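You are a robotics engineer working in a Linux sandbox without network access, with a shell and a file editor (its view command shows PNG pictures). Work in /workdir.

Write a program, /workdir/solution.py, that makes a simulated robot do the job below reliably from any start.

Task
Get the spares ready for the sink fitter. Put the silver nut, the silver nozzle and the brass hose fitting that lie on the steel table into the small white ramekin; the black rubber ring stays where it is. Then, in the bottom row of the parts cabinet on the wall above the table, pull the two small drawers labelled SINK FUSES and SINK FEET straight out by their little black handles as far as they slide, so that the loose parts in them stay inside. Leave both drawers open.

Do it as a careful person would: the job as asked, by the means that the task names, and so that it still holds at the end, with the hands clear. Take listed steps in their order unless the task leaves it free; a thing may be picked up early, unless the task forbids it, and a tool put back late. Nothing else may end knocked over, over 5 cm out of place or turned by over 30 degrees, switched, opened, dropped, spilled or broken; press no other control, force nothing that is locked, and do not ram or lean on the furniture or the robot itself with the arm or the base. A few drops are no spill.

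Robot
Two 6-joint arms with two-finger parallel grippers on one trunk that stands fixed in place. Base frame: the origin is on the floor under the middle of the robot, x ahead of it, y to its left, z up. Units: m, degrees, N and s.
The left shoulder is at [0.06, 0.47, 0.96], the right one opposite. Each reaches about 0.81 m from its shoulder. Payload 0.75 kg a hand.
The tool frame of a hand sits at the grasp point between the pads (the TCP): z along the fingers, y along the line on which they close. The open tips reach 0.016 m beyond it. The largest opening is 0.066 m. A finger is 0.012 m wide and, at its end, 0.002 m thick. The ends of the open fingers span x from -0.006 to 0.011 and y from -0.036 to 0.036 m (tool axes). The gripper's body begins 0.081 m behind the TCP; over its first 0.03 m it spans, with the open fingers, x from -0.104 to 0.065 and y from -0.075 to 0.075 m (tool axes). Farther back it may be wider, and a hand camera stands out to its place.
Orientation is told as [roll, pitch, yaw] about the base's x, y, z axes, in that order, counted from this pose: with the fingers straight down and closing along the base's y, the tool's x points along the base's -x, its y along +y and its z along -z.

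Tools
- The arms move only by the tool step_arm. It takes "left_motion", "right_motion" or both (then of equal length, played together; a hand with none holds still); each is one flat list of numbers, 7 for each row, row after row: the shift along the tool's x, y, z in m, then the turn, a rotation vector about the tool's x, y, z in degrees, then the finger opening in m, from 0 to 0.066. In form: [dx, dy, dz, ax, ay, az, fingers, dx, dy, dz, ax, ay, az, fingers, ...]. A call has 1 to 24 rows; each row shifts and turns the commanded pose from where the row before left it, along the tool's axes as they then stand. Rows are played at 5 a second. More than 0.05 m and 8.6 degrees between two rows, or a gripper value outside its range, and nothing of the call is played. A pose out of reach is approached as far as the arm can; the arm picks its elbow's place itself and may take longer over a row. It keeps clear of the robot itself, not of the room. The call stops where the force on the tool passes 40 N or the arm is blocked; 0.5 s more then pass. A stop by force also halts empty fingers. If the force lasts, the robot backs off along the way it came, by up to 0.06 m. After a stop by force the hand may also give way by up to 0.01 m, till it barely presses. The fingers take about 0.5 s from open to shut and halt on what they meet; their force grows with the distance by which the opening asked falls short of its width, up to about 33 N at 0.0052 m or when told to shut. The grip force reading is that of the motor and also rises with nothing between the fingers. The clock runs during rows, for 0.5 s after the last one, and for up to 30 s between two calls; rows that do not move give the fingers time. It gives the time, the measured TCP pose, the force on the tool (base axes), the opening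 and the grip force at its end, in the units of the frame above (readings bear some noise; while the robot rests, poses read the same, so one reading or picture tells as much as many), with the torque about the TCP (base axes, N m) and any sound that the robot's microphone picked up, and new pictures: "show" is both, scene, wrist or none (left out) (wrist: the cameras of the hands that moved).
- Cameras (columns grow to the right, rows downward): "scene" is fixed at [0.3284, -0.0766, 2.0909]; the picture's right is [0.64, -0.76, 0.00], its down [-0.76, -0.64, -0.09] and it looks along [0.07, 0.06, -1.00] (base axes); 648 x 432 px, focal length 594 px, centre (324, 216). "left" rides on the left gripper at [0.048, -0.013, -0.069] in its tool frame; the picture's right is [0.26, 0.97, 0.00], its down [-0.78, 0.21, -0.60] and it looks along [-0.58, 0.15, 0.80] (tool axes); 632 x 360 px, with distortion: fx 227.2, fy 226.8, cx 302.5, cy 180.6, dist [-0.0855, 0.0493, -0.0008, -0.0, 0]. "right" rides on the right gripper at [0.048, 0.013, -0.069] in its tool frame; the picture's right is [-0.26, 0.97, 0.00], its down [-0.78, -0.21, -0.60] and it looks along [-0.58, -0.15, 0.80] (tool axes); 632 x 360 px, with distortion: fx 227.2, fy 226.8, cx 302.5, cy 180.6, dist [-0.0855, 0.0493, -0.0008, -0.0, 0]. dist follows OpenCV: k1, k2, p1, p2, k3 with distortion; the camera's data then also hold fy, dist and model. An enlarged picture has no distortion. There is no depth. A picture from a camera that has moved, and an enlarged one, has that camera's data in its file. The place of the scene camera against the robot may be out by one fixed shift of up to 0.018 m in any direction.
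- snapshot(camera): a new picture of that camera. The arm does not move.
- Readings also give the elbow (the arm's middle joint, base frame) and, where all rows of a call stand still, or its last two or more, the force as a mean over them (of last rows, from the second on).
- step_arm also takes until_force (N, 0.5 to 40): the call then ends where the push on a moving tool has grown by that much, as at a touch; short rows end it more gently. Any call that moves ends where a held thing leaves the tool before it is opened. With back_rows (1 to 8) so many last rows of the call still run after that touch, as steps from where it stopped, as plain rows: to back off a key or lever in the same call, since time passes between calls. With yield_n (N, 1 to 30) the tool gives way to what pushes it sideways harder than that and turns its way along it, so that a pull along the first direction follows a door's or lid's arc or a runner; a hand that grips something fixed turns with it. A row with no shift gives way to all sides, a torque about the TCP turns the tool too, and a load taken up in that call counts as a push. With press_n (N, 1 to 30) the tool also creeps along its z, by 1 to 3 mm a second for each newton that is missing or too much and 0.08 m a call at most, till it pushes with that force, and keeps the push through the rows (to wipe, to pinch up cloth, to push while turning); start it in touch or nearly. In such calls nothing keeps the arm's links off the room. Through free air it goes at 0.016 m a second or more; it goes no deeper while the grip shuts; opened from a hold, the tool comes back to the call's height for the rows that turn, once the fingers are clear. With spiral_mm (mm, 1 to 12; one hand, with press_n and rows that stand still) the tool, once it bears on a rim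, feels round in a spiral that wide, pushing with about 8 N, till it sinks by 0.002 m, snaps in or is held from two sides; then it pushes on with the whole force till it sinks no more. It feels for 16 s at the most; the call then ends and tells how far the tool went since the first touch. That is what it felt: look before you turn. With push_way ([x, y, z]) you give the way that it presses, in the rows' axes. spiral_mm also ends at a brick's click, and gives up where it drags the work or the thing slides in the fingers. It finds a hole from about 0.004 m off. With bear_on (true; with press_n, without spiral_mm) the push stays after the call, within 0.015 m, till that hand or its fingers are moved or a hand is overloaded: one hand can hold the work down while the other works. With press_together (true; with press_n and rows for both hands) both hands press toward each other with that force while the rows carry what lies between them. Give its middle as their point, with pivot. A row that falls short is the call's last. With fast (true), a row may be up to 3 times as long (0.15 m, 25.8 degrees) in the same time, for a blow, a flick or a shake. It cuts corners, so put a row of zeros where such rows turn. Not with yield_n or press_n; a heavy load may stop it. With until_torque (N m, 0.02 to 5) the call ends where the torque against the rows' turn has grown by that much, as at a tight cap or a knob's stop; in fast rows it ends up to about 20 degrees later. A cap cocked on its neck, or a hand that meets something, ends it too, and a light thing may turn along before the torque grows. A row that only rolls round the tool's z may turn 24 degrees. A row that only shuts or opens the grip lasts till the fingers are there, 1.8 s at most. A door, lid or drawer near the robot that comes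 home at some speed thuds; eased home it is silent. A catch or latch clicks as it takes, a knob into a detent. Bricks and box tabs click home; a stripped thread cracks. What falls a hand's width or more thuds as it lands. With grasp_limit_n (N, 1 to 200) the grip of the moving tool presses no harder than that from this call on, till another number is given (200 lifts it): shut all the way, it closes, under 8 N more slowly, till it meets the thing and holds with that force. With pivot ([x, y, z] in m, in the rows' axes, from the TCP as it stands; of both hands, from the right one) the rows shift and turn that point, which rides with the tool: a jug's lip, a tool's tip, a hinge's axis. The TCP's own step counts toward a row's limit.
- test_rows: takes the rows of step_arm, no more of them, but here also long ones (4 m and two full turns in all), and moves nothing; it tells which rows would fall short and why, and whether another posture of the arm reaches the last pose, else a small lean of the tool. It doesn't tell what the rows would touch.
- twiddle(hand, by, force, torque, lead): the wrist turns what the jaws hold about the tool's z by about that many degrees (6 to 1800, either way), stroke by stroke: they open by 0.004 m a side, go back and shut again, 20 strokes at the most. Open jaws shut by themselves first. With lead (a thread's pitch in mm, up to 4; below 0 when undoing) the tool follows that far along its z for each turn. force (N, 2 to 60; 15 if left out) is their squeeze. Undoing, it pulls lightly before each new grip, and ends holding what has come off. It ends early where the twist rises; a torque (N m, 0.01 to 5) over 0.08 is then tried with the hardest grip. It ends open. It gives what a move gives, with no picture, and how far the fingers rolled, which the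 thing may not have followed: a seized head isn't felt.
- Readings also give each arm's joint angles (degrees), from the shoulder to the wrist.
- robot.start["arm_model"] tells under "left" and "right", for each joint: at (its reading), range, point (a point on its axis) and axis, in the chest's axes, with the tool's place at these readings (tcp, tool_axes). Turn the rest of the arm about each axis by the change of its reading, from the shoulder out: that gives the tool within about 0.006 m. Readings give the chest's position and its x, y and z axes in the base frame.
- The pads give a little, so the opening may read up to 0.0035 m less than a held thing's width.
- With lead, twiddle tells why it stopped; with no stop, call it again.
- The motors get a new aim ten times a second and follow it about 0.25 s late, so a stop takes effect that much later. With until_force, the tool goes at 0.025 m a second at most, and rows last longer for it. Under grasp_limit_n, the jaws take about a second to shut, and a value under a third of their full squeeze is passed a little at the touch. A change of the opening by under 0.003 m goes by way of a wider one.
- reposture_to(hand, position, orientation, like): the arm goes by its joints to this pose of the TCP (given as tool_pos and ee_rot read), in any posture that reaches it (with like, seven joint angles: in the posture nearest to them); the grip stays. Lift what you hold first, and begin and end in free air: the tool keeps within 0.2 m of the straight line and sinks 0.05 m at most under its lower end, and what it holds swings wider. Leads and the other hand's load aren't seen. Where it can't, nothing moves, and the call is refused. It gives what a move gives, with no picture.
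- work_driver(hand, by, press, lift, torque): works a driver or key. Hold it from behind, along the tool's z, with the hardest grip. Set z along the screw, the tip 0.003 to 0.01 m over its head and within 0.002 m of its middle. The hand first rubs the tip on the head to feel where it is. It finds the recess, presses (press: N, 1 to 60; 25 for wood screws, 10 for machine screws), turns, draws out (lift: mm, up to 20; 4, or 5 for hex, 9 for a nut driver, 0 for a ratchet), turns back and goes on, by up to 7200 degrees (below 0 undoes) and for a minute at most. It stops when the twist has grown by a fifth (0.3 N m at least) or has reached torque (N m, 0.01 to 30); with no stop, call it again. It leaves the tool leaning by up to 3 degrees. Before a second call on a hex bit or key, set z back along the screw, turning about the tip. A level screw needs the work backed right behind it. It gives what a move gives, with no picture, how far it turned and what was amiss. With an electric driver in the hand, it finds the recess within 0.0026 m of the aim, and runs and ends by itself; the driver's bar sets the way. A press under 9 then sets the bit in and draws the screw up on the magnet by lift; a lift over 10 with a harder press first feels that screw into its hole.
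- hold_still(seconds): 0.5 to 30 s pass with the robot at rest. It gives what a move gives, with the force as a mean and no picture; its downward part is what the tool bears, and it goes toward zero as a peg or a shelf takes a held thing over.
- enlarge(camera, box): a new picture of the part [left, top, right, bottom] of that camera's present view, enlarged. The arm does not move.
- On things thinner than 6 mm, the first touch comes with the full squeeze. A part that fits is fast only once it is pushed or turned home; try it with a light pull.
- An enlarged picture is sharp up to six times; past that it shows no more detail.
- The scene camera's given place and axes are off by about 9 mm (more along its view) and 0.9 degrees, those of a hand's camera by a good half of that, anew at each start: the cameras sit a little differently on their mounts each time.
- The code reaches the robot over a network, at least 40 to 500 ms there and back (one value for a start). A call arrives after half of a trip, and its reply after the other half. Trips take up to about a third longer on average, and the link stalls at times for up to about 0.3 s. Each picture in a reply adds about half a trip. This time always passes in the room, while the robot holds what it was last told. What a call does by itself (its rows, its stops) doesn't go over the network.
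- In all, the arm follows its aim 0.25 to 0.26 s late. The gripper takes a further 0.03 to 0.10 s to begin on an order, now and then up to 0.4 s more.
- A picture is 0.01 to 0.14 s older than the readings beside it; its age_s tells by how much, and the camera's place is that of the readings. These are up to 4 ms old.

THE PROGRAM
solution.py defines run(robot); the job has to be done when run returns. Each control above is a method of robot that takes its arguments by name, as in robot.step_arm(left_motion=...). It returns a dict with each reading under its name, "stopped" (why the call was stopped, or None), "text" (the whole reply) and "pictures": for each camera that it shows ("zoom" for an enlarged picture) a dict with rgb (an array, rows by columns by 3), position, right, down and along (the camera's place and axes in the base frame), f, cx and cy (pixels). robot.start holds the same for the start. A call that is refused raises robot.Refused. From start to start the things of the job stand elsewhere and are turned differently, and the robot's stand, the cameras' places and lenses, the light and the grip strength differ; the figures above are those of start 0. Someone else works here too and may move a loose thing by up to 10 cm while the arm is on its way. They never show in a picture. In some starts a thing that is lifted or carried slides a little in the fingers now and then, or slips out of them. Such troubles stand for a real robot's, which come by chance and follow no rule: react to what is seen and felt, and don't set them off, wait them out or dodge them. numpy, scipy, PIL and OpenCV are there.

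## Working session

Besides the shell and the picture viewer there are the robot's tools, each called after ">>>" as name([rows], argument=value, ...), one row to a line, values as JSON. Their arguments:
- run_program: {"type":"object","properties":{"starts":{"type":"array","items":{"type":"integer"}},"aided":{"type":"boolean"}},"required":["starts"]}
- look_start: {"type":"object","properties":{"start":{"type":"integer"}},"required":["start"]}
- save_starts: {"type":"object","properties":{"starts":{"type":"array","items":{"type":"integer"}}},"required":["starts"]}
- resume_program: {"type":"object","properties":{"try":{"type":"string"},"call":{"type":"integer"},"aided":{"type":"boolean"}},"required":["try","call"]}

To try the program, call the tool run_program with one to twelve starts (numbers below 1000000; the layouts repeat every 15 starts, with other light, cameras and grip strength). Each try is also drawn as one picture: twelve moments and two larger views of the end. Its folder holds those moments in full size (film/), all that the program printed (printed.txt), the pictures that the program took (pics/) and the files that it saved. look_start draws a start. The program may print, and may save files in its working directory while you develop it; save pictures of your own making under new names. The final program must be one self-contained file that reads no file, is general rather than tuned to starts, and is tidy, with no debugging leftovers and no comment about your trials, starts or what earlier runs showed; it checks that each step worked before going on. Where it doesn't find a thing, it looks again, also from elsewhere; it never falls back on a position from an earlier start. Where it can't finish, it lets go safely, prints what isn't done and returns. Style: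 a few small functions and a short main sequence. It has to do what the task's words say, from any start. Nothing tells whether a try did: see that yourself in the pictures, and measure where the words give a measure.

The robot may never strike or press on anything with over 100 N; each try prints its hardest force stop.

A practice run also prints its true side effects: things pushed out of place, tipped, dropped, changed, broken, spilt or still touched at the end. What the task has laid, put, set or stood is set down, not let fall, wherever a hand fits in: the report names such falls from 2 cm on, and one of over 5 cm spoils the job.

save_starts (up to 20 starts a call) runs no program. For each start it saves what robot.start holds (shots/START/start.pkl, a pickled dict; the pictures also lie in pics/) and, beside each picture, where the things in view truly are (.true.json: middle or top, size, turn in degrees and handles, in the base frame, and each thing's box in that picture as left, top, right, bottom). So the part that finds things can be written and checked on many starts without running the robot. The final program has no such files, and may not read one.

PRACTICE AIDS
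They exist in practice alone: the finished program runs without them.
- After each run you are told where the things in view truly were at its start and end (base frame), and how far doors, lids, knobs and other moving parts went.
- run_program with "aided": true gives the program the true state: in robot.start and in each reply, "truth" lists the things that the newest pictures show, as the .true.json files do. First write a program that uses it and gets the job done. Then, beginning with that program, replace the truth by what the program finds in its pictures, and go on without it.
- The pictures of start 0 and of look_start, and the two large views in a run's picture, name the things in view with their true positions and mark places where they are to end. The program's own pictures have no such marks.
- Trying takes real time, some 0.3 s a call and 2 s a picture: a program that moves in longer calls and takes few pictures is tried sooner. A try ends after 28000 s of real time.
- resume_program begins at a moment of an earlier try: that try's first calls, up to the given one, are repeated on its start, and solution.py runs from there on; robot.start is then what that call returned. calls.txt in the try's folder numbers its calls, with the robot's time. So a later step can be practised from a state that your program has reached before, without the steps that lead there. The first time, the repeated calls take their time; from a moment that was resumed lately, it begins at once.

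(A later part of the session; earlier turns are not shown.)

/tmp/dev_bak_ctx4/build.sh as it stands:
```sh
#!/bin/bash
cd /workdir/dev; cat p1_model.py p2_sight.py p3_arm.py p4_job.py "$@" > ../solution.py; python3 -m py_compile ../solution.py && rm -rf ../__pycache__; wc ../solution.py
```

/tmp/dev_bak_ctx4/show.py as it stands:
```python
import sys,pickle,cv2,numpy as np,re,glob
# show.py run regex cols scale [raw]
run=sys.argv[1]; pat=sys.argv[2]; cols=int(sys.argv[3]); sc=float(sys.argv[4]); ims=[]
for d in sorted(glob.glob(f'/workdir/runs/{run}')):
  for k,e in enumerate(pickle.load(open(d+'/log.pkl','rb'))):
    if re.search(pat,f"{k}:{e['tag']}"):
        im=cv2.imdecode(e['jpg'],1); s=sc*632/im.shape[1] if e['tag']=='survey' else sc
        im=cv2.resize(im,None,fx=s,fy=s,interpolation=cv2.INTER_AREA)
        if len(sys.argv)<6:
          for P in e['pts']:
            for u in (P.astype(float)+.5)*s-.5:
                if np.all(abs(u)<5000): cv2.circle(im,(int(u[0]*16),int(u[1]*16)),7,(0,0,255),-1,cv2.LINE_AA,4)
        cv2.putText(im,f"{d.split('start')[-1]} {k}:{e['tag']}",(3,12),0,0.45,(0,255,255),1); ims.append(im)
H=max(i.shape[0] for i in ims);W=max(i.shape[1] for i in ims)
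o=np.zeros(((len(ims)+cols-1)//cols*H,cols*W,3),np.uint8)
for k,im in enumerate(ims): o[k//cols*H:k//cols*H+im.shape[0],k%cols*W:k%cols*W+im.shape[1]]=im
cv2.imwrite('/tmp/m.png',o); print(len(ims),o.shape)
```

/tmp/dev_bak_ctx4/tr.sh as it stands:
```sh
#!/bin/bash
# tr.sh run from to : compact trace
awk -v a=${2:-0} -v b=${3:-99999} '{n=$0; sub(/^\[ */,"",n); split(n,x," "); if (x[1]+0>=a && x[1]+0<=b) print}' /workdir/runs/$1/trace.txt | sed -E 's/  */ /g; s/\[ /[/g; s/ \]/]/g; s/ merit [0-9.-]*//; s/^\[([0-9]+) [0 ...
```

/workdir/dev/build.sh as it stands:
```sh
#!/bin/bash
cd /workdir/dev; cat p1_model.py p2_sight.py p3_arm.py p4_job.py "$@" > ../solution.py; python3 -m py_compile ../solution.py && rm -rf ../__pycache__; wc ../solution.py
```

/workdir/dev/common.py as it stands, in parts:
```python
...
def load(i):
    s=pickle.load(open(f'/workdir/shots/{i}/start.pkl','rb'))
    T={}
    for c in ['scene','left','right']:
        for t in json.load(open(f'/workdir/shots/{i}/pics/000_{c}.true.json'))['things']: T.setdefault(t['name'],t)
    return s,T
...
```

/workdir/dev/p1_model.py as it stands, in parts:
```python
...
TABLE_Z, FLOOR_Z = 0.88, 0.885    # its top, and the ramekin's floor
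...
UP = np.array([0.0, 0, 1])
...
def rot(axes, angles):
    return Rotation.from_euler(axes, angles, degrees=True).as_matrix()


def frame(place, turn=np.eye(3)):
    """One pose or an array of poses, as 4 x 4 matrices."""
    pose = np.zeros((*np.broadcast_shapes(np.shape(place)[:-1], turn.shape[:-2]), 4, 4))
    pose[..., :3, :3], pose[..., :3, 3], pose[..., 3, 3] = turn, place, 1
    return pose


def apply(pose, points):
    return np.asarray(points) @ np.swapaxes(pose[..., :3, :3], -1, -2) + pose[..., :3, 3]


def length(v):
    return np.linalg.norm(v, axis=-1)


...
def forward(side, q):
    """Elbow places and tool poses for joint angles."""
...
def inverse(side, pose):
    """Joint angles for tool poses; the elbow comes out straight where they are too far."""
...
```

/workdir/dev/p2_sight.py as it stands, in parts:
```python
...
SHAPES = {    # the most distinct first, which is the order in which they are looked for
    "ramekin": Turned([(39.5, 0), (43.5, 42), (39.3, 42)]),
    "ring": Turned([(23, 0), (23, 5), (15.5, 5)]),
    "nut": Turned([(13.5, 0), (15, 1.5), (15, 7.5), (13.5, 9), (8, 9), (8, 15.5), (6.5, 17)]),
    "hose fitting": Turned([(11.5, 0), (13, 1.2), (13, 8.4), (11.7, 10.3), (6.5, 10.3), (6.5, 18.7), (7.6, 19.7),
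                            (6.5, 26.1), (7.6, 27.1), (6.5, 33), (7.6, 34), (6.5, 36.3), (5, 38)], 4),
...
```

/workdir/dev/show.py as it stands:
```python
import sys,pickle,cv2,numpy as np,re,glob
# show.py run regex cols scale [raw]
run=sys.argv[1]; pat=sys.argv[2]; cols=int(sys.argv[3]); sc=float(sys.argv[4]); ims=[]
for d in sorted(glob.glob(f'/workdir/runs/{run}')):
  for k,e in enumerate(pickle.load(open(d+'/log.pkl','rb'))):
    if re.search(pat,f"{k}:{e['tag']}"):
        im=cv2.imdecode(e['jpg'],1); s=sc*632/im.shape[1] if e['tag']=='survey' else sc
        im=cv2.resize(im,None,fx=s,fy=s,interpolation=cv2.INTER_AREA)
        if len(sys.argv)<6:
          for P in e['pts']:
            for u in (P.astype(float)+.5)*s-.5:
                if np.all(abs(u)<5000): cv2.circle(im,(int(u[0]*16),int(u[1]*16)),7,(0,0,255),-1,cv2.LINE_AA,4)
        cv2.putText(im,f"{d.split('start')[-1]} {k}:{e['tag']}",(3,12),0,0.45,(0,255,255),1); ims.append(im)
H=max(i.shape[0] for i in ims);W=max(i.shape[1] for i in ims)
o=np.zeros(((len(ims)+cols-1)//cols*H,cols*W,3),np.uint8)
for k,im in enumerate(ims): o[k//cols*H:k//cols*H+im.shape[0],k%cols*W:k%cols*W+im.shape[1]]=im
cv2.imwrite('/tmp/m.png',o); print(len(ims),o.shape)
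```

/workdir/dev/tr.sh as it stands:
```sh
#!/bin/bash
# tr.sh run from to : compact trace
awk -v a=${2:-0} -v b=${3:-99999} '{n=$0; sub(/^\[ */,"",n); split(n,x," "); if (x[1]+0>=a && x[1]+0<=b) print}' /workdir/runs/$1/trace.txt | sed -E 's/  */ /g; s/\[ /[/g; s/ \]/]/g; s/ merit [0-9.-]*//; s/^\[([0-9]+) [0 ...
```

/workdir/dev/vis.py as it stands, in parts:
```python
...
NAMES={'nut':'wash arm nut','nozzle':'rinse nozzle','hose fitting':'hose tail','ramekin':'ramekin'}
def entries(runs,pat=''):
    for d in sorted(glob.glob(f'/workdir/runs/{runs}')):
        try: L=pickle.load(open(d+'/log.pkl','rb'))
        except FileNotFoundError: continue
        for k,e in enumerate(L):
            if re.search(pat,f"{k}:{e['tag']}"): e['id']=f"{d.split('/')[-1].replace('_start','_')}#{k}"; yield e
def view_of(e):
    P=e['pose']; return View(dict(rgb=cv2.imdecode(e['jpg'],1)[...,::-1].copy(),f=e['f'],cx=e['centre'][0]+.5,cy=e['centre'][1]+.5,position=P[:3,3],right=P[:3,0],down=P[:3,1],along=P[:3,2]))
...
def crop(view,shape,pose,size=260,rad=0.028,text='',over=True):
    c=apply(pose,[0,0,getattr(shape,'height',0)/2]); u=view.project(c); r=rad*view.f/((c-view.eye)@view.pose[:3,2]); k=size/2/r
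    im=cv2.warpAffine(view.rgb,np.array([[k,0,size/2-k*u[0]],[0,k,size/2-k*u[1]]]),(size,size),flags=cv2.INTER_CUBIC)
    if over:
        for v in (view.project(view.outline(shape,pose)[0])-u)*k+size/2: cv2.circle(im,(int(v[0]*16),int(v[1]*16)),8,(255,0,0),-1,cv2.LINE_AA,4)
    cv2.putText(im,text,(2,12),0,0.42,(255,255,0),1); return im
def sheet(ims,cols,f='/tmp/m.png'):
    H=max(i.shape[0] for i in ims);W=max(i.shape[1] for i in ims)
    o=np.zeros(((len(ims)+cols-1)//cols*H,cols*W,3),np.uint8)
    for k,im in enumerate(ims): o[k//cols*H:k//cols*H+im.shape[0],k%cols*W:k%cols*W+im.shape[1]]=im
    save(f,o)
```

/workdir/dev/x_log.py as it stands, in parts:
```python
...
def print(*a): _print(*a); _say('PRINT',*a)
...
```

```bash
cd /workdir/dev; ./build.sh; ./tr.sh 014_start230 84 107 | cut -c1-190; echo; ./tr.sh 014_start224 71 91 | cut -c1-190; echo; ./tr.sh 014_start230 228 256 | cut -c1-190
```

```text
 1225  7458 60545 ../solution.py
84 == put_in_ramekin left []
85 travel left at [601.4 94.6 991.1] pitch 55 q [-35 53 35 4 57 -8] miss [-2.6 -3.4 4.8] lead [2.5 -0.3 5.3] F [-25.1, 17.7, -8.8] w 0.0146 bend 35
86 sight#21 ramekin n=1 score 0.68 shift [5.5 -1.6 -4.5] tilt 0.4
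86 found True shift [-12.4 -5.3 3.9] twist 0.8
87 sight#22 nut n=1 score 0.44 shift [-1.9 0.2 1.1] tilt 16.0
87 release plan fall 14 slot [16.8 -9] held [19.6 -1.1 20.4] at [639 8.4 928.6] pitch 30 q [-37 66 35 -5 19 5]
88 travel left at [634.2 10.8 963.2] pitch 30 q [-37 63 35 -4 22 4] miss [1.5 0 -0.8] lead [0.5 -3.3 7.5] F [-19.0, 13.5, 0.9] w 0.0143 bend 34
88 settle True calls 0 miss [1.5 0 -0.8] deg 0.2 lead [0.5 -3.3 7.5] F [-19.0, 13.5, 0.9] w 0.0143 bend 34
89 sight#23 ramekin n=1 score 0.61 shift [-2.6 -1.6 2.8] tilt 4.3
90 sight#24 nut n=1 score 0.36 shift [-0.1 0 -0.1] tilt 8.5
90 release plan fall 14 slot [12.8 -12.8] held [19.8 -1 20.1] at [635.2 4.3 927.6] pitch 30 q [-37 66 35 -12 20 8]
91 travel left at [631.6 7.9 963] pitch 30 q [-37 63 35 -10 24 6] miss [1.6 -0.8 -3.4] lead [0.5 1.5 41.6] F [9.2, -7.8, -7.1] w 0.0143 bend 34
91 settle True calls 0 miss [1.6 -0.8 -3.4] deg 0.5 lead [0.5 1.5 41.6] F [9.2, -7.8, -7.1] w 0.0143 bend 34
92 sight#25 ramekin n=1 score 0.42 shift [12 -2.9 -0.9] tilt 4.7
94 lower miss [1.5 -0.3 22.6] lead [-0.3 0.1 24.5] F [8.9, -5.5, -1.2] w 0.0143 bend 9
96 sight#26 nut n=1 score 0.43 shift [1.3 -0.2 0] tilt 9.9
96 release plan fall 20 slot [-15 7.2] held [19 -0.1 21.9] at [605.3 24.9 934.8] pitch 30 q [-36 61 41 -15 23 10]
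97 STOP stopped in row 4 (left hand): the force on the tool passed its limit at 40 N (the readings are from after the stop); the commanded pose is now the measured one | 
98 travel left at [610.1 22.5 963.3] pitch 30 q [-36 61 35 -13 29 7] miss [0.6 -1.2 15.5] lead [-2 -0.2 23.5] F [29.7, -19.2, -0.4] w 0.0143 bend 34
99 settle True calls 1 miss [-1 -0.7 1.9] deg 1.5 lead [0.1 0.4 -9.3] F [7.0, -4.9, 6.4] w 0.0143 bend 37
100 sight#27 ramekin n=1 score 0.35 shift [1.7 -2.6 -0.6] tilt 1.9
101 sight#28 nut n=1 score 0.41 shift [0.5 -0.3 -0] tilt 11.9
101 release plan fall 21 slot [-14.4 6.7] held [18.5 -0.1 22.5] at [603.5 26.3 935.3] pitch 25 q [-36 61 44 -17 18 13]
102 travel left at [608.3 23.9 963.5] pitch 25 q [-36 60 38 -14 23 9] miss [2.5 1.5 -0.4] lead [-1.4 -0.5 -8.5] F [6.6, -5.3, 5.6] w 0.0143 bend 38
102 settle True calls 0 miss [2.5 1.5 -0.4] deg 0.5 lead [-1.4 -0.5 -8.5] F [6.6, -5.3, 5.6] w 0.0143 bend 38
103 sight#29 ramekin n=1 score 0.42 shift [1.2 0.1 -0.4] tilt 2.0
106 lower miss [0 0.5 1] lead [0.2 0.8 10.3] F [4.4, -2.6, -3.0] w 0.0143 bend 47
106 LETGO nut believed [-15.7 8.5] gap 22 tilt 15 true [9 4] gap 18 tilt 11
107 fingers 0.0233 moved [-0.1 -0.2 0.3] lead [0.3 1 10] F [9.3, -6.0, -3.4] w 0.0232 bend 47

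71 sight#18 ramekin n=1 score 0.58 shift [-6.5 -6.8 -7.4] tilt 0.9
71 found True shift [-0.1 3.3 -3.5] twist 4.6
72 sight#19 nut n=1 score 0.38 shift [-1.7 0.5 0.8] tilt 14.7
72 release plan fall 1 slot [14.5 -7.4] held [19.6 -1 20.3] at [584.7 11.5 916.7] pitch 50 q [-43 61 37 8 39 -17]
73 travel left at [579.9 13.9 964.7] pitch 50 q [-43 58 34 7 46 -16] miss [-1 -1.1 1.4] lead [2.3 -0 6.2] F [-23.2, 22.9, -4.6] w 0.0145 bend 33
73 settle True calls 0 miss [-1 -1.1 1.4] deg 0.3 lead [2.3 -0 6.2] F [-23.2, 22.9, -4.6] w 0.0145 bend 33
74 sight#20 ramekin n=1 score 0.43 shift [-1.7 1.7 -0.1] tilt 0.5
75 sight#21 nut n=1 score 0.45 shift [2.1 0.1 -0.6] tilt 10.1
75 release plan fall 1 slot [14.8 -7.3] held [18.7 0.4 22.1] at [582.6 11.4 917.2] pitch 50 q [-43 59 41 9 37 -18]
76 travel left at [577.8 13.8 965.2] pitch 50 q [-43 56 37 8 44 -17] miss [0 -2.7 -4.7] lead [-2.1 0.6 35.2] F [26.1, -25.0, 2.1] w 0.0145 bend 36
77 settle True calls 1 miss [-0.2 0.3 0.3] deg 0.2 lead [-0.9 3.1 33.8] F [24.9, -22.8, -0.3] w 0.0145 bend 37
78 sight#22 ramekin n=1 score 0.60 shift [-0.6 -0 1.2] tilt 1.2
80 lower miss [0.6 0.7 18.3] lead [0.5 -1.1 21.9] F [-1.1, -0.5, -3.0] w 0.0145 bend 37
82 sight#23 nut n=1 score 0.44 shift [0.5 0.1 1.3] tilt 9.1
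82 release plan fall 1 slot [14.8 -7.3] held [18.7 0.4 22] at [582.7 11.3 917.1] pitch 50 q [-43 60 38 7 40 -17]
83 travel left at [577.9 13.7 965.1] pitch 50 q [-43 57 35 7 46 -16] miss [-0.7 -1.2 2.7] lead [0.7 -0.2 6.1] F [-10.9, 9.3, -1.2] w 0.0145 bend 35
83 settle True calls 0 miss [-0.7 -1.2 2.7] deg 0.4 lead [0.7 -0.2 6.1] F [-10.9, 9.3, -1.2] w 0.0145 bend 35
84 sight#24 ramekin n=1 score 0.43 shift [-0 -0.1 -0.2] tilt 0.9
85 sight#25 nut n=1 score 0.45 shift [-0 -0 -0] tilt 8.1
85 release plan fall 4 slot [15.4 -7.7] held [18.7 0.3 22] at [581.2 12.3 918.6] pitch 45 q [-43 57 45 11 32 -20]
86 travel left at [576.4 14.7 963.8] pitch 45 q [-43 54 42 9 38 -18] miss [1.4 1 -1.8] lead [-2.1 -0.6 32.8] F [22.6, -21.2, 0.6] w 0.0145 bend 42
86 settle True calls 0 miss [1.4 1 -1.8] deg 0.7 lead [-2.1 -0.6 32.8] F [22.6, -21.2, 0.6] w 0.0145 bend 42
87 sight#26 ramekin n=1 score 0.63 shift [0.4 0.6 0.6] tilt 1.6
90 lower miss [-1.1 -0.5 -1] lead [0.3 -1.1 15.3] F [7.4, -7.8, 1.4] w 0.0145 bend 48
90 LETGO nut believed [14.9 -8.7] gap 3 tilt 4 true [14 -9] gap 1 tilt 4
91 fingers 0.0235 moved [0.5 0 0.7] lead [-0.2 -1.1 14.6] F [10.6, -9.9, 2.2] w 0.0234 bend 48

228 survey#59 cpu 38s rame 0.45 e[-11 -9]; ring 0.45; nut 0.64 IN e[-8 -10]; hose 0.37 IN t28 e[-10 -8]; nozz 0.38 IN t103 e[-8 -12]
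228 == find_drawers right []
229 fingers 0.0660 moved [-2.7 -3.6 0.4] lead [2.3 -0.4 1.9] F [-0.4, -3.0, -4.2] w 0.0663 bend 107
230 travel right at [206.5 -117.9 1159.6] pitch 28 q [70 -10 102 0 30 0] miss [7 0 -11.5] lead [4 4.7 5.1] F [-2.5, -9.4, -6.2] w 0.0663 bend 102
232 travel right at [333.9 -88 1205.9] pitch -20 q [79 33 75 70 -93 3] miss [-3.3 -3.6 3.4] lead [-0.5 -0.7 6.2] F [-0.2, -15.6, -2.5] w 0.0663 bend 75
233 cabinet#60 col 0 score 0.66 moved(room) [-8.6 -9.6 -40.6] deg 12.8
235 corner last phantom 0.08 shift [5.3 -50.2 -25.7] twist 12.6
236 travel right at [369.2 -123.4 1205.9] pitch -20 q [72 26 84 55 -85 10] miss [2 2.5 -0.2] lead [-3.5 -10.8 18.8] F [3.8, 16.4, -1.3] w 0.0663 bend 83
237 cabinet#61 col 0 score 0.79 moved(room) [-2.8 -13 6.4] deg 2.9
238 label#62 SINK FUSES 0.53
238 label# SINK FEET 0.25
239 travel right at [443.5 -49.1 1205.9] pitch -20 q [67 44 56 56 -72 4] miss [-1.1 -0 -2.6] lead [1.4 -0.9 7.4] F [-9.1, -19.4, -3.3] w 0.0663 bend 56
240 cabinet#63 col 1 score 0.77 moved(room) [2.1 -3.9 0.2] deg 2.5
241 label#64 SINK FUSES 0.24
241 label# SINK FEET 0.56
241 == pull_drawer right [1]
242 fingers 0.0320 moved [1.1 1.9 -0.6] lead [0.1 -1.7 7.7] F [-6.5, -13.2, -1.0] w 0.0319 bend 55
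243 travel right at [443.5 -49.1 1205.9] pitch -20 q [68 44 55 57 -73 1] miss [0.9 0.5 -0.4] lead [-7 -11.2 29.2] F [1.2, -2.1, -6.6] w 0.0319 bend 55
244 cabinet#65 col 1 score 0.79 moved(room) [-0.8 -0.4 0.5] deg 0.7
245 settle True calls 1 miss [-1.5 1.8 -0.9] deg 0.3 lead [-3.9 -12 30.4] F [5.7, 14.4, -2.6] w 0.0319 bend 55
246 cabinet#66 col 1 score 0.73 moved(room) [-5.1 -2.4 1.7] deg 1.3
248 settle True calls 2 miss [1 0.5 -1.1] deg 0.2 lead [-9.2 -9.6 30.7] F [12.6, 18.4, 0.2] w 0.0319 bend 49
249 cabinet#67 col 1 score 0.66 moved(room) [-3.5 -0.7 1.3] deg 1.5
251 settle True calls 2 miss [-0.6 0.7 0.2] deg 1.9 lead [-8.3 -10.4 31.1] F [13.5, 22.0, 2.3] w 0.0319 bend 49
252 fingers 0.0000 moved [0.6 0 -1] lead [-8.9 -10.4 32.1] F [6.8, 10.5, -0.4] w 0.0073 bend 49
253 STOP stopped in row 15 (right hand): the force on the tool passed its limit at 40 N (the readings are from after the stop); the commanded pose is now the measured one | 
253 draw_out False felt 0.0455 lead [0 0 0] F [0.4, 8.1, 2.1] w 0.0073 bend 43
254 fingers 0.0320 moved [1 -0.1 -0.4] lead [-1 0.1 0.4] F [1.0, 5.9, -0.7] w 0.0324 bend 43
256 cabinet#68 col 1 score 0.66 moved(room) [4.5 2.5 -2.4] deg 2.2
```

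```bash
cd /workdir/dev; export OMP_NUM_THREADS=1; python3 show.py 014_start230 '^(2[1-9]):' 3 0.66; cat t_dims.py | head -50
```

```text
9 (708, 1251, 3)
import sys; sys.path.insert(0,'/workdir/dev')
from vis import *
name=sys.argv[1]
def mk(d):
    if name=='nut': return Turned([(15,d[0]),(15,d[1]),(d[2],d[3]),(d[4],d[3]),(d[4],d[5]),(d[6],17)])
    if name=='nozzle': return Turned([(11,d[0]),(11,d[1]),(d[2],d[3]),(d[4],d[3]),(d[4],d[5]),(d[6],24),(d[7],24)],3)
    if name=='hose fitting': return Turned([(13,d[0]),(13,d[1]),(d[2],d[3]),(d[4],d[3]),(d[4],d[6]-d[10]),(d[5],d[6]),(d[4],d[6]+d[10]),(d[4],d[7]-d[10]),(d[5],d[7]),(d[4],d[7]+d[10]),(d[5],d[8]),(d[4],d[11]),(d[9],38)],3)
    return Turned([(d[0],0),(d[4],d[1]),(d[2],42),(d[3],42)])
d=np.array({'nut':[1.5,7.5,13.5,9,8,15.5,6.5],'nozzle':[1.5,6.5,9.5,8,7,22.5,5.5,1.7],'hose fitting':[1.5,8.5,11.5,10,6.5,7.4,19,26.7,34.3,5,1,36.3],'ramekin':[40,41,43,39.1,43.5]}[name],float)
data=[[view_of(e),e['fit'],e['id']] for e in entries('010_start1*',':'+name) if 'NO' not in e['tag'] and e['fit'][2,2]>.9 and (name=='ramekin' or length(e['fit'][:3,3]-e['hand'][:3,3])<0.11)][:22]
G=0.0006 if name=='ramekin' else 0.0003
def locate(v,sh,pose):
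    pose=v.fit(sh,pose,v.leeway(pose[:3,3],.004,.016,8,10),G,3*G,15000).pose
    return v.fit(sh,pose,v.leeway(pose[:3,3],.002,.005,4,8),G,G)
for it in range(3):
    sh=mk(d)
    for e in data: e[1]=locate(e[0],sh,e[1]).pose
    def score(d):
        sh=mk(d); return np.mean([v.fit(sh,pose,v.leeway(pose[:3,3],.0006,.003,1.5,0),G,G/2,200,3).score for v,pose,_ in data])
    best=score(d); print('start',round(best,3))
    for k in range(len(d)):
        for st in (.5,-.5,.2,-.2) if it<1 else (.2,-.2):
            d2=d.copy(); d2[k]+=st; s=score(d2)
            if s>best: best,d=s,d2
    print(name,it,round(best,3),d.round(2).tolist(),flush=True)
ims=[]; sh=mk(d)
for v,pose,tag in data:
    f=locate(v,sh,pose); ims.append(crop(v,sh,f.pose,text=tag+' %.2f'%f.score,size=250,rad=0.07 if name=='ramekin' else .026))
sheet(ims[-6:],6,f'/tmp/{name[:3]}.png')
```

View /tmp/m.png

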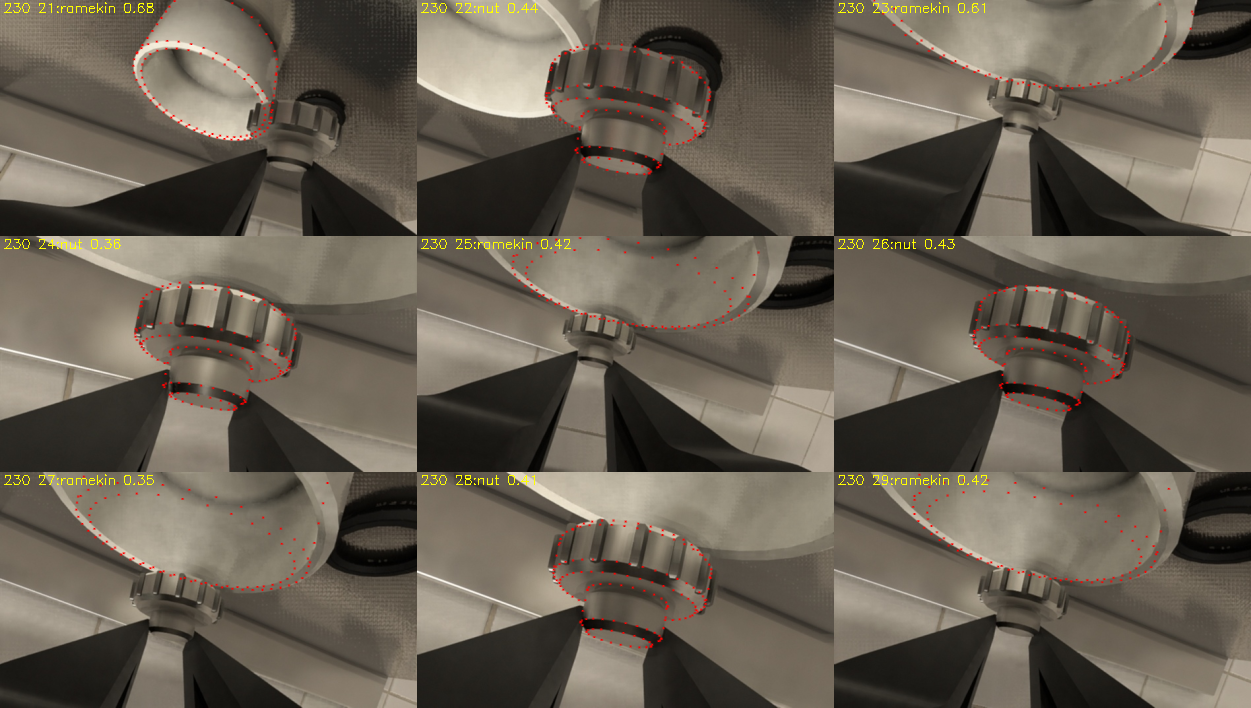

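```bash
cd /workdir/dev; cat vis.py; cat ../runs/014_start230/pics/0{16,17,18}_zoom.json 2>/dev/null | head -40; ls ../runs/ | tr '\n' ' '
```

```text
import sys,pickle,time,re,glob
for _f in ('p1_model','p2_sight','p3_arm','p4_job'): exec(compile(open(f'/workdir/dev/{_f}.py').read(),f'/workdir/dev/{_f}.py','exec'))
from common import load,origin,RC,save
np.set_printoptions(suppress=True,linewidth=200)
NAMES={'nut':'wash arm nut','nozzle':'rinse nozzle','hose fitting':'hose tail','ramekin':'ramekin'}
def entries(runs,pat=''):
    for d in sorted(glob.glob(f'/workdir/runs/{runs}')):
        try: L=pickle.load(open(d+'/log.pkl','rb'))
        except FileNotFoundError: continue
        for k,e in enumerate(L):
            if re.search(pat,f"{k}:{e['tag']}"): e['id']=f"{d.split('/')[-1].replace('_start','_')}#{k}"; yield e
def view_of(e):
    P=e['pose']; return View(dict(rgb=cv2.imdecode(e['jpg'],1)[...,::-1].copy(),f=e['f'],cx=e['centre'][0]+.5,cy=e['centre'][1]+.5,position=P[:3,3],right=P[:3,0],down=P[:3,1],along=P[:3,2]))
def draw(view,shape,pose,im=None,k=1,col=(255,0,0)):
    if im is None: im=cv2.resize(view.rgb,None,fx=k,fy=k,interpolation=cv2.INTER_CUBIC)
    for u in (view.project(view.outline(shape,pose)[0])+.5)*k-.5:
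        if np.all(abs(u)<5000): cv2.circle(im,(int(u[0]*16),int(u[1]*16)),9,col,-1,cv2.LINE_AA,4)
    return im
def crop(view,shape,pose,size=260,rad=0.028,text='',over=True):
    c=apply(pose,[0,0,getattr(shape,'height',0)/2]); u=view.project(c); r=rad*view.f/((c-view.eye)@view.pose[:3,2]); k=size/2/r
    im=cv2.warpAffine(view.rgb,np.array([[k,0,size/2-k*u[0]],[0,k,size/2-k*u[1]]]),(size,size),flags=cv2.INTER_CUBIC)
    if over:
        for v in (view.project(view.outline(shape,pose)[0])-u)*k+size/2: cv2.circle(im,(int(v[0]*16),int(v[1]*16)),8,(255,0,0),-1,cv2.LINE_AA,4)
    cv2.putText(im,text,(2,12),0,0.42,(255,255,0),1); return im
def sheet(ims,cols,f='/tmp/m.png'):
    H=max(i.shape[0] for i in ims);W=max(i.shape[1] for i in ims)
    o=np.zeros(((len(ims)+cols-1)//cols*H,cols*W,3),np.uint8)
    for k,im in enumerate(ims): o[k//cols*H:k//cols*H+im.shape[0],k%cols*W:k%cols*W+im.shape[1]]=im
    save(f,o)
{"position": [0.24, 0.0666, 0.9808], "right": [0.7965, 0.573, -0.1932], "down": [0.2083, 0.0398, 0.9772], "along": [0.5677, -0.8186, -0.0878], "f": 400.5, "cx": 322.4, "cy": 215.1, "age_s": 0.033}002_start2 003_start8 004_start8 005_start4 005_start9 006_start20 007_start21 007_start30 007_start34 008_start30 009_start101 009_start106 009_start113 010_start101 010_start106 010_start113 011_start0 011_start11 011_start6 012_start106 013_start210 013_start211 013_start212 013_start213 013_start214 013_start215 014_start216 014_start217 014_start218 014_start219 014_start220 014_start221 014_start222 014_start223 014_start224 014_start225 014_start230 015_start221 
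```

```bash
cd /workdir/dev; cat > t_bias.py <<'E'
import sys; sys.path.insert(0,'/workdir/dev')
from vis import *
import json,os
def campose(j): return frame(j['position'],np.transpose([j[k] for k in('right','down','along')]))
def ortho(P):
    P=P.copy(); P[:3,:3]=Rotation.from_matrix(P[:3,:3]).as_matrix(); return P
LENS={s:frame([0.048,y*0.013,-0.069],np.transpose([[-0.26*y,0.97,0],[-0.78,-0.21*y,-0.6],[-0.58,-0.15*y,0.8]])) for s,y in(('left',-1),('right',1))}
def collect(d):
    L=pickle.load(open(d+'/log.pkl','rb'))
    pics=[(f,json.load(open(f))) for f in sorted(glob.glob(d+'/pics/*_zoom.json'),key=lambda f:int(os.path.basename(f).split('_')[0]))]
    pics=[(f,j) for f,j in pics if j['position'][2]<1.8]
    # lens from the start pictures: readings are unknown here, so use nominal start readings from calls
    out=[];i=0
    for k,e in enumerate(L):
        if 'hand' not in e: continue
        for m in range(i,len(pics)):
            j=pics[m][1]
            if abs(j['f']-e['f'])<.2 and abs(j['cx']-.5-e['centre'][0])<.2 and abs(j['cy']-.5-e['centre'][1])<.2 and length(j['position']-e['pose'][:3,3])<0.09: break
        else: continue
        i=m+1
        cam=ortho(campose(j)); rel=np.linalg.inv(e['hand'])@e['pose']
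        side='right' if rel[1,2]<0 else 'left'
        e.update(k=k,side=side,cam=cam,file=pics[m][0],run=os.path.basename(d))
        out.append(e)
    return out
if __name__=='__main__':
    import pickle
    st=pickle.load(open('/workdir/shots/0/start.pkl','rb'))
    lens={}
    for s in('left','right'):
        R=frame(st[s+'_tool_pos'],rot('xyz',st[s+'_ee_rot'])@np.diag([-1.,1,-1])); lens[s]=ortho(np.linalg.inv(R)@campose(st['pictures'][s]))
    rows=[]
    for d in sorted(glob.glob('/workdir/runs/01[34]_*')):
        if not os.path.exists(d+'/log.pkl'): continue
        for e in collect(d):
            score=float(e['tag'].split()[-1] if 'NO' not in e['tag'] else 0)
            reading=e['cam']@np.linalg.inv(lens[e['side']]); inhand=np.linalg.inv(e['hand'])@e['fit']
            T=e['truth']
            if 'name' in e:
                t=T.get(NAMES[e['name']])
                if not t or e['reach']<0.01 or t['foot_top_z'][0]>0.881 or t.get('tilt',0)>3: continue
                true=frame([*t['centre'][:2],TABLE_Z]); kind=e['name']
            else:
                t=T.get('sink feet drawer'); 
                if not t or 'room0' not in locals() or room0[0]!=d: room0=(d,np.array(t['centre']))
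                true=frame([*room0[1][:2],0],rot('z',45)); kind='cab'
            rows.append(dict(run=e['run'],k=e['k'],side=e['side'],kind=kind,score=score,reading=reading,inhand=inhand,true=true,reach=e.get('reach'),room=e.get('room'),width=e.get('width')))
    pickle.dump(rows,open('/tmp/bias.pkl','wb')); print(len(rows))
E
export OMP_NUM_THREADS=1; python3 t_bias.py; grep -n "def origin" -A6 common.py; python3 - <<'E'
import pickle,numpy as np
R=pickle.load(open('/tmp/bias.pkl','rb'))
import collections; print(collections.Counter((r['run'],r['side']) for r in R))
r=[r for r in R if r['kind']=='cab'][0]; print(r['true'],r['room'])
E
```

```text
734
12:def origin(T):
13-    h=np.array(T['sink feet drawer']['handles'][0]); return np.array([h[0],h[1],0])
14-def proj(p,P):
15-    d=np.asarray(P,float)-p['position']
16-    z=d@p['along']; x=d@p['right']/z; y=d@p['down']/z
17-    if 'dist' in p:
18-        k1,k2,p1,p2,k3=p['dist']; r2=x*x+y*y; g=1+k1*r2+k2*r2*r2+k3*r2**3
Counter({('014_start221', 'right'): 107, ('014_start221', 'left'): 80, ('013_start215', 'left'): 75, ('013_start212', 'right'): 60, ('014_start223', 'right'): 37, ('014_start230', 'right'): 36, ('013_start214', 'right'): 35, ('014_start230', 'left'): 33, ('013_start211', 'right'): 32, ('014_start217', 'left'): 27, ('014_start222', 'right'): 26, ('014_start216', 'right'): 25, ('013_start213', 'left'): 24, ('014_start224', 'right'): 23, ('014_start224', 'left'): 20, ('014_start217', 'right'): 18, ('013_start210', 'left'): 16, ('013_start213', 'right'): 10, ('013_start215', 'right'): 10, ('014_start222', 'left'): 10, ('013_start211', 'left'): 8, ('013_start214', 'left'): 8, ('014_start216', 'left'): 8, ('013_start210', 'right'): 6})
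[[ 0.70710678 -0.70710678  0.          0.544     ]
 [ 0.70710678  0.70710678  0.         -0.222     ]
 [ 0.          0.          1.          0.        ]
 [ 0.          0.          0.          1.        ]] [[ 7.03803846e-01 -7.10394359e-01  1.00663476e-20  4.74665572e-01]
 [ 7.10394359e-01  7.03803846e-01 -3.43960575e-19 -1.58247724e-01]
 [ 8.18432193e-19  3.32799429e-19  1.00000000e+00  0.00000000e+00]
 [ 0.00000000e+00  0.00000000e+00  0.00000000e+00  1.00000000e+00]]
```

```bash
cd /workdir/dev; sed -i "s/room0=(d,np.array(t\['centre'\]))/room0=(d,np.array(t['handles'][0]))/; s/if not t or 'room0' not in locals() or room0\[0\]!=d:/if 'room0' not in locals() or room0[0]!=d:/" t_bias.py; export OMP_NUM_THREADS=1; python3 t_bias.py; cat > t_bias2.py <<'E'
import sys; sys.path.insert(0,'/workdir/dev')
from vis import *
from scipy.optimize import least_squares
R=pickle.load(open('/tmp/bias.pkl','rb'))
def good(r):
    if r['kind']=='cab': return r['score']>0.5
    if r['kind']=='ramekin': return r['score']>0.55 and r['reach']>0.02
    return r['score']>0.4 and r['inhand'] is not None
def resid(r,tool):
    P=tool@r['inhand']
    if r['kind']=='cab':
        pt=np.array([0.05,0,1.25]); return np.r_[apply(P,pt)-apply(r['true'],pt),Rotation.from_matrix(P[:3,:3]@r['true'][:3,:3].T).as_rotvec()]
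    m=SHAPES[r['kind']].middle
    return np.r_[apply(P,m)-apply(r['true'],m),np.cross(UP,P[:3,2])[:2],0]
def tool(r,x):
    q=inverse(r['side'],r['reading']); return forward(r['side'],q+x[:6])[1]
W=np.r_[[1/0.002]*3,[1/0.025]*3]
if __name__=='__main__':
  for key in sorted({(r['run'],r['side']) for r in R}):
    rows=[r for r in R if (r['run'],r['side'])==key and good(r)]
    if len(rows)<4: continue
    f=lambda x:np.r_[np.concatenate([resid(r,tool(r,x))*W for r in rows]),x/0.05]
    x=least_squares(f,np.zeros(6),loss='soft_l1').x
    print(key,len(rows),'offsets',np.degrees(x).round(1))
    for kind in ('nut','nozzle','hose fitting','ramekin','cab'):
        E=np.array([resid(r,tool(r,x)) for r in rows if r['kind']==kind]); E0=np.array([resid(r,r['reading']) for r in rows if r['kind']==kind])
        if len(E): print(f'    {kind[:6]:6} n={len(E):2} raw',(E0[:,:3].mean(0)*1000).round(0),np.degrees(E0[:,3:].mean(0)).round(1),' res',(E[:,:3].mean(0)*1000).round(0),np.degrees(E[:,3:].mean(0)).round(1),'sd',(E[:,:3].std(0)*1000).round(0))
E
python3 t_bias2.py | sed -E 's/  +/ /g; s/\[ /[/g; s/\. / /g; s/\.\]/]/g'
```

```text
734
('013_start210', 'left') 9 offsets [-0.6 -0.8 1.3 0.7 -2.2 1.6]
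 nut n= 4 raw [3 5 -6] [0.6 2.6 0 ] res [0 1 -1] [0 0.2 0 ] sd [0 0 0]
 nozzle n= 4 raw [0 4 -4] [-0.7 2.2 0 ] res [-1 -0 1] [-0.2 -0.2 0 ] sd [0 0 0]
 rameki n= 1 raw [6 0 -8] [-0.8 1.9 0 ] res [5 -4 -1] [-0.2 -0.7 0 ] sd [0 0 0]
('013_start210', 'right') 5 offsets [5.5 0.5 1 1.2 -2.2 0.2]
 cab n= 5 raw [27 -35 12] [0.2 -2 -3.4] res [-6 -3 -1] [-0.1 -1.3 -0.2] sd [21 8 9]
('013_start211', 'left') 5 offsets [0.6 -1.2 1.5 -2.5 -1.5 0.4]
 nut n= 4 raw [4 4 -4] [2.4 -1.4 0 ] res [-0 0 0] [0.1 -0.1 0 ] sd [0 0 1]
 rameki n= 1 raw [4 1 -8] [2.8 -0.3 0 ] res [2 -2 -2] [0.2 0.3 0 ] sd [0 0 0]
('013_start211', 'right') 26 offsets [-1.1 -0.9 0.7 4.3 0.3 2.1]
 nozzle n= 4 raw [-0 5 -1] [-4.2 -2.7 0 ] res [-3 -1 -1] [-0.5 0.5 0 ] sd [1 0 1]
 hose f n= 6 raw [5 10 -4] [-4.2 -3.2 0 ] res [4 2 -3] [-0.2 0.2 0 ] sd [1 1 3]
 rameki n= 2 raw [-2 10 -8] [-3.6 -4.1 0 ] res [-1 6 -2] [0 0.4 0 ] sd [0 1 1]
 cab n=14 raw [-11 14 21] [-3.3 -3.1 0.9] res [3 -3 3] [0.3 0.5 0.1] sd [29 19 6]
('013_start212', 'right') 41 offsets [-0.7 -0.3 0.3 1.7 0.3 -0 ]
 nut n= 8 raw [-2 4 -0] [-1.3 -0.1 0 ] res [-1 0 -0] [-0.6 1.2 0 ] sd [1 0 1]
 nozzle n= 7 raw [-4 4 -0] [-1.6 -0 0 ] res [-1 -1 1] [-0.8 1.4 0 ] sd [1 0 1]
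 hose f n=15 raw [1 6 -2] [-1.4 0 0 ] res [2 1 -1] [-0.3 1.1 0 ] sd [1 1 2]
 rameki n= 1 raw [3 6 -2] [-1.5 -1.3 0 ] res [3 1 -2] [-0.2 -0.2 0 ] sd [0 0 0]
 cab n=10 raw [-7 7 8] [-0.9 -1.2 1 ] res [-0 -2 2] [-0.3 0.4 0.2] sd [2 1 1]
('013_start213', 'left') 15 offsets [-0.5 0.8 -1.5 2.6 2.5 2.9]
 nut n= 4 raw [-2 -7 3] [-4.4 0.5 0 ] res [-1 0 0] [-0.6 -0.4 0 ] sd [0 0 1]
 nozzle n= 4 raw [-3 -6 5] [-4.1 0.5 0 ] res [-2 2 2] [-0.3 -0.6 0 ] sd [0 0 1]
 hose f n= 4 raw [-0 -8 3] [-5.1 1.3 0 ] res [1 -2 -2] [-1.3 -0.8 0 ] sd [2 2 1]
 rameki n= 3 raw [3 -6 -1] [-4.8 -0 0 ] res [3 1 -1] [-0.4 -0.5 0 ] sd [1 3 1]
('013_start213', 'right') 8 offsets [-1.1 0.7 -0.3 1.6 1.5 3.7]
 cab n= 8 raw [-14 2 16] [-3.7 -1.6 -1.6] res [-0 0 0] [-0.5 -0 -0.4] sd [1 1 2]
('013_start214', 'left') 5 offsets [1.3 -1.1 1.5 -3 -0.6 0.3]
 nut n= 4 raw [-1 -4 -3] [1.8 -2.1 0 ] res [-0 0 0] [0 0.1 0 ] sd [0 1 1]
 rameki n= 1 raw [3 -6 -6] [2.6 -1.8 0 ] res [2 -1 -3] [0.3 -0.2 0 ] sd [0 0 0]
('013_start214', 'right') 26 offsets [-0.4 -1.2 1.6 1.7 0.4 3.9]
 nozzle n= 4 raw [-0 3 -1] [-3.5 -2 0 ] res [-6 -4 -1] [-0.8 1.4 0 ] sd [1 1 1]
 hose f n=11 raw [7 7 -1] [-3.4 -1.4 0 ] res [2 3 -0] [0.1 1.7 0 ] sd [1 1 2]
 rameki n= 1 raw [4 10 -3] [-3 -3.4 0 ] res [1 1 -4] [-0.1 0.5 0 ] sd [0 0 0]
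 cab n=10 raw [-1 10 9] [-4.5 -1.9 -0.2] res [2 -1 1] [-0.4 -0.6 0.8] sd [3 1 2]
('013_start215', 'left') 56 offsets [0.9 -0.4 0.5 -1.7 0.3 2.5]
 nut n=26 raw [-5 -5 0] [-0.2 0.2 0 ] res [-0 1 0] [0.2 0.2 0 ] sd [1 2 1]
 nozzle n=16 raw [-5 -5 0] [-0.6 -0.4 0 ] res [-2 2 1] [-0.2 -0.3 0 ] sd [1 1 0]
 hose f n=12 raw [-2 -10 -2] [-1 -0.3 0 ] res [2 -3 -2] [-0.7 -0.2 0 ] sd [1 1 2]
 rameki n= 2 raw [1 -13 -3] [-0.9 -0.4 0 ] res [4 -4 -3] [-0.3 -0.4 0 ] sd [1 1 1]
('013_start215', 'right') 5 offsets [-2.9 -3.8 3.3 8.3 -1.1 1.1]
 hose f n= 5 raw [-2 18 -15] [-6.3 -5.3 0 ] res [0 0 -1] [0 -0.1 0 ] sd [0 0 5]
('014_start216', 'left') 5 offsets [0.7 -0.5 1.5 -1.1 -1.1 -0.4]
 nut n= 5 raw [-4 -6 2] [0.8 -1.2 0 ] res [0 -0 -0] [-0.1 -0.1 0 ] sd [2 2 1]
('014_start216', 'right') 20 offsets [0.1 -1.2 1.5 0.1 -0.8 -0.7]
 nozzle n= 4 raw [1 1 -3] [-0.8 1.4 0 ] res [-2 -1 1] [-0.7 0.7 0 ] sd [1 1 1]
 hose f n= 4 raw [5 5 -6] [-0 0.4 0 ] res [2 2 -2] [0 -0.3 0 ] sd [1 1 2]
 rameki n= 2 raw [6 5 -6] [-0 0.9 0 ] res [4 5 -1] [-0 0.4 0 ] sd [1 0 0]
 cab n=10 raw [2 10 -3] [0.6 0 1.3] res [-3 2 -0] [-0 -0.1 0.4] sd [11 9 2]
('014_start217', 'left') 15 offsets [0.4 -1.3 2.1 -1 -1.2 -0.1]
 nut n= 3 raw [1 -4 -3] [1.3 0.1 0 ] res [-2 2 -1] [0.3 0.4 0 ] sd [1 0 1]
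 nozzle n= 4 raw [0 -3 -2] [1 0.1 0 ] res [-1 3 0] [0.1 0.5 0 ] sd [0 1 1]
 hose f n= 8 raw [7 -8 -4] [1.2 -0.5 0 ] res [5 -3 -1] [0.1 -0.3 0 ] sd [1 1 2]
('014_start217', 'right') 16 offsets [0.8 -1 1.1 -1.9 -0.1 -1.9]
 hose f n= 5 raw [9 -2 -5] [2.3 4 0 ] res [2 2 -2] [-0.5 2.1 0 ] sd [1 1 3]
 cab n=11 raw [-7 -8 -10] [2.2 1.8 1.3] res [-17 -2 2] [-0.3 0.3 1.9] sd [27 26 8]
('014_start221', 'right') 38 offsets [-0.8 -0.5 0.6 1.4 0.9 2.8]
 nut n=11 raw [2 7 1] [-2.2 -2.9 0 ] res [-1 1 -1] [-0.6 -0.1 0 ] sd [1 0 1]
 nozzle n= 6 raw [-2 8 3] [-1.8 -3.9 0 ] res [-1 -2 1] [-0.2 -0.9 0 ] sd [0 1 0]
 hose f n= 6 raw [3 13 1] [-1.7 -2.3 0 ] res [6 4 -1] [-0.3 0.8 0 ] sd [2 1 1]
 cab n=15 raw [-10 8 10] [-2.3 -0.7 -1 ] res [-2 1 1] [0.5 0.5 -0.3] sd [26 20 9]
('014_start222', 'right') 19 offsets [1.2 -1.3 2.3 -1.1 -3.2 4.9]
 nut n= 4 raw [2 -7 -5] [-3.2 1.7 0 ] res [-2 0 -3] [-0.5 0.6 0 ] sd [0 1 2]
 hose f n= 4 raw [11 -4 -10] [-3.8 0.6 0 ] res [4 8 -2] [-0.1 0.1 0 ] sd [1 1 3]
 rameki n= 2 raw [1 -7 -11] [-3.4 0.8 0 ] res [-1 5 -3] [-0.7 0.5 0 ] sd [0 0 0]
 cab n= 9 raw [13 10 -3] [-4.2 2.3 1.1] res [-2 -0 2] [0.1 0.1 1.4] sd [16 5 2]
('014_start223', 'right') 26 offsets [-0.9 -1 1.4 2.5 -0.6 -0.1]
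 nut n= 5 raw [1 6 -1] [-2 -0.8 0 ] res [-1 0 -1] [-0.4 0.7 0 ] sd [0 0 1]
 nozzle n= 2 raw [-3 7 0] [-2 -2 0] res [-2 -1 1] [-0.3 -0.4 0 ] sd [1 1 0]
 hose f n= 3 raw [4 11 -2] [-2.2 0.3 0 ] res [3 3 -0] [-0.1 1.4 0 ] sd [0 0 1]
 rameki n= 1 raw [4 9 -8] [-2 -0.7 0 ] res [4 7 -2] [0.3 0.3 0 ] sd [0 0 0]
 cab n=15 raw [-5 19 12] [-0.7 -2.5 2.2] res [1 0 1] [0.2 -0.3 0.1] sd [26 17 7]
('014_start224', 'left') 9 offsets [-0.6 1.2 -1.9 2.7 3.9 0.6]
 nut n= 3 raw [5 0 13] [-4.1 1.2 0 ] res [-1 2 0] [0.2 0.5 0 ] sd [0 1 0]
 hose f n= 5 raw [2 -7 9] [-5 0.4 0 ] res [-0 -2 0] [-0.8 -0.6 0 ] sd [0 2 1]
 rameki n= 1 raw [4 -8 5] [-4.6 0.2 0 ] res [3 2 -3] [-0.1 0.1 0 ] sd [0 0 0]
('014_start224', 'right') 19 offsets [0.6 -0.7 1 -0.7 -1.6 3 ]
 nut n= 4 raw [3 -3 -5] [-2.4 0.1 0 ] res [0 1 -2] [-0.4 0 0 ] sd [0 0 1]
 nozzle n= 4 raw [3 -3 -5] [-2.3 1 0 ] res [-0 1 -0] [-0.3 0.9 0 ] sd [0 1 1]
 cab n=11 raw [4 6 -4] [-2.7 1.7 0.2] res [-4 1 1] [0 0.3 0.5] sd [13 6 1]
('014_start230', 'left') 21 offsets [0.7 -0.6 0.7 -1.7 0.3 3.3]
 nut n=11 raw [-6 -13 6] [-0.2 0.9 0 ] res [-3 -7 5] [0.3 0.3 0 ] sd [4 21 11]
 hose f n= 8 raw [-0 -9 -1] [-0.7 1.2 0 ] res [3 -2 -1] [0.2 0.7 0 ] sd [1 1 2]
 rameki n= 2 raw [4 -4 -4] [-0.1 0.3 0 ] res [2 -1 -3] [0.3 0.4 0 ] sd [1 2 0]
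('014_start230', 'right') 33 offsets [-2.9 -1.8 2.7 9.5 -3.9 -0.4]
 nozzle n= 5 raw [-16 20 -15] [-7.8 -3.5 0 ] res [-1 6 -1] [0.1 -0.1 0 ] sd [1 1 1]
 rameki n= 1 raw [-1 12 -22] [-9 -4.5 0 ] res [7 14 -1] [-0.1 -1 0 ] sd [0 0 0]
 cab n=27 raw [-22 57 39] [-3.7 -7.6 7.7] res [5 -6 -2] [-0.1 0.2 -0.2] sd [17 14 17]
```

```bash
cd /workdir/dev; export OMP_NUM_THREADS=1; cat > t_bias3.py <<'E'
from t_bias2 import *
# scale per kind from the change of range within one approach
import collections
for kind in ('nut','nozzle','hose fitting','ramekin'):
    num=den=0; ss=[]
    G=collections.defaultdict(list)
    for r in R:
        if r['kind']==kind and r['score']>(0.55 if kind=='ramekin' else 0.38): G[(r['run'],r['side'],tuple(r['true'][:2,3].round(3)))].append(r)
    for key,rows in G.items():
        eye=np.array([0.048,0.013 if key[1]=='right' else -0.013,-0.069])
        E=np.array([apply(r['reading'],eye) for r in rows]); V=np.array([r['reading'][:3,:3]@(apply(r['inhand'],SHAPES[kind].middle)-eye) for r in rows])
        if np.ptp(length(V))<0.05: continue
        V0=V-V.mean(0);E0=E-E.mean(0); ss.append(-(V0*E0).sum()/(V0*V0).sum())
    print(kind,len(ss),np.round(np.percentile(ss,[25,50,75]),3))
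T=next(entries('014_start216','survey'))['truth']
for n in NAMES.values(): print(T[n])
E
python3 t_bias3.py
python3 - <<'E'
import sys; sys.path.insert(0,'/workdir/dev')
from vis import *
ims=[]
for name,picks in(('nut',3),('nozzle',3),('hose fitting',6)):
    es=[e for e in entries('01[34]_start2*',':'+name) if 'NO' not in e['tag'] and e['reach']<0.01]
    es=es[::max(1,len(es)//picks)][:picks]
    for e in es: ims.append(crop(view_of(e),SHAPES[name],e['fit'],size=320,rad=0.027 if name[0]=='h' else .02,text=e['id']+' '+e['tag']))
sheet(ims,4)
E
```

```text
nut 20 [0.975 0.995 1.   ]
nozzle 15 [1.001 1.008 1.011]
hose fitting 17 [0.957 0.959 0.963]
ramekin 15 [0.96  0.965 0.97 ]
{'name': 'wash arm nut', 'centre': [0.426, -0.12, 0.888], 'size': [0.03, 0.03, 0.017], 'yaw': -110.0, 'tilt': 0, 'foot_top_z': [0.88, 0.897]}
{'name': 'rinse nozzle', 'centre': [0.519, 0.001, 0.892], 'size': [0.022, 0.022, 0.024], 'yaw': -94.0, 'tilt': 0, 'foot_top_z': [0.88, 0.904]}
{'name': 'hose tail', 'centre': [0.495, -0.048, 0.899], 'size': [0.026, 0.026, 0.038], 'yaw': 81.0, 'tilt': 0, 'foot_top_z': [0.88, 0.918]}
{'name': 'ramekin', 'centre': [0.636, 0.015, 0.901], 'size': [0.087, 0.087, 0.042], 'yaw': -51.0, 'tilt': 0, 'foot_top_z': [0.88, 0.922]}
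```

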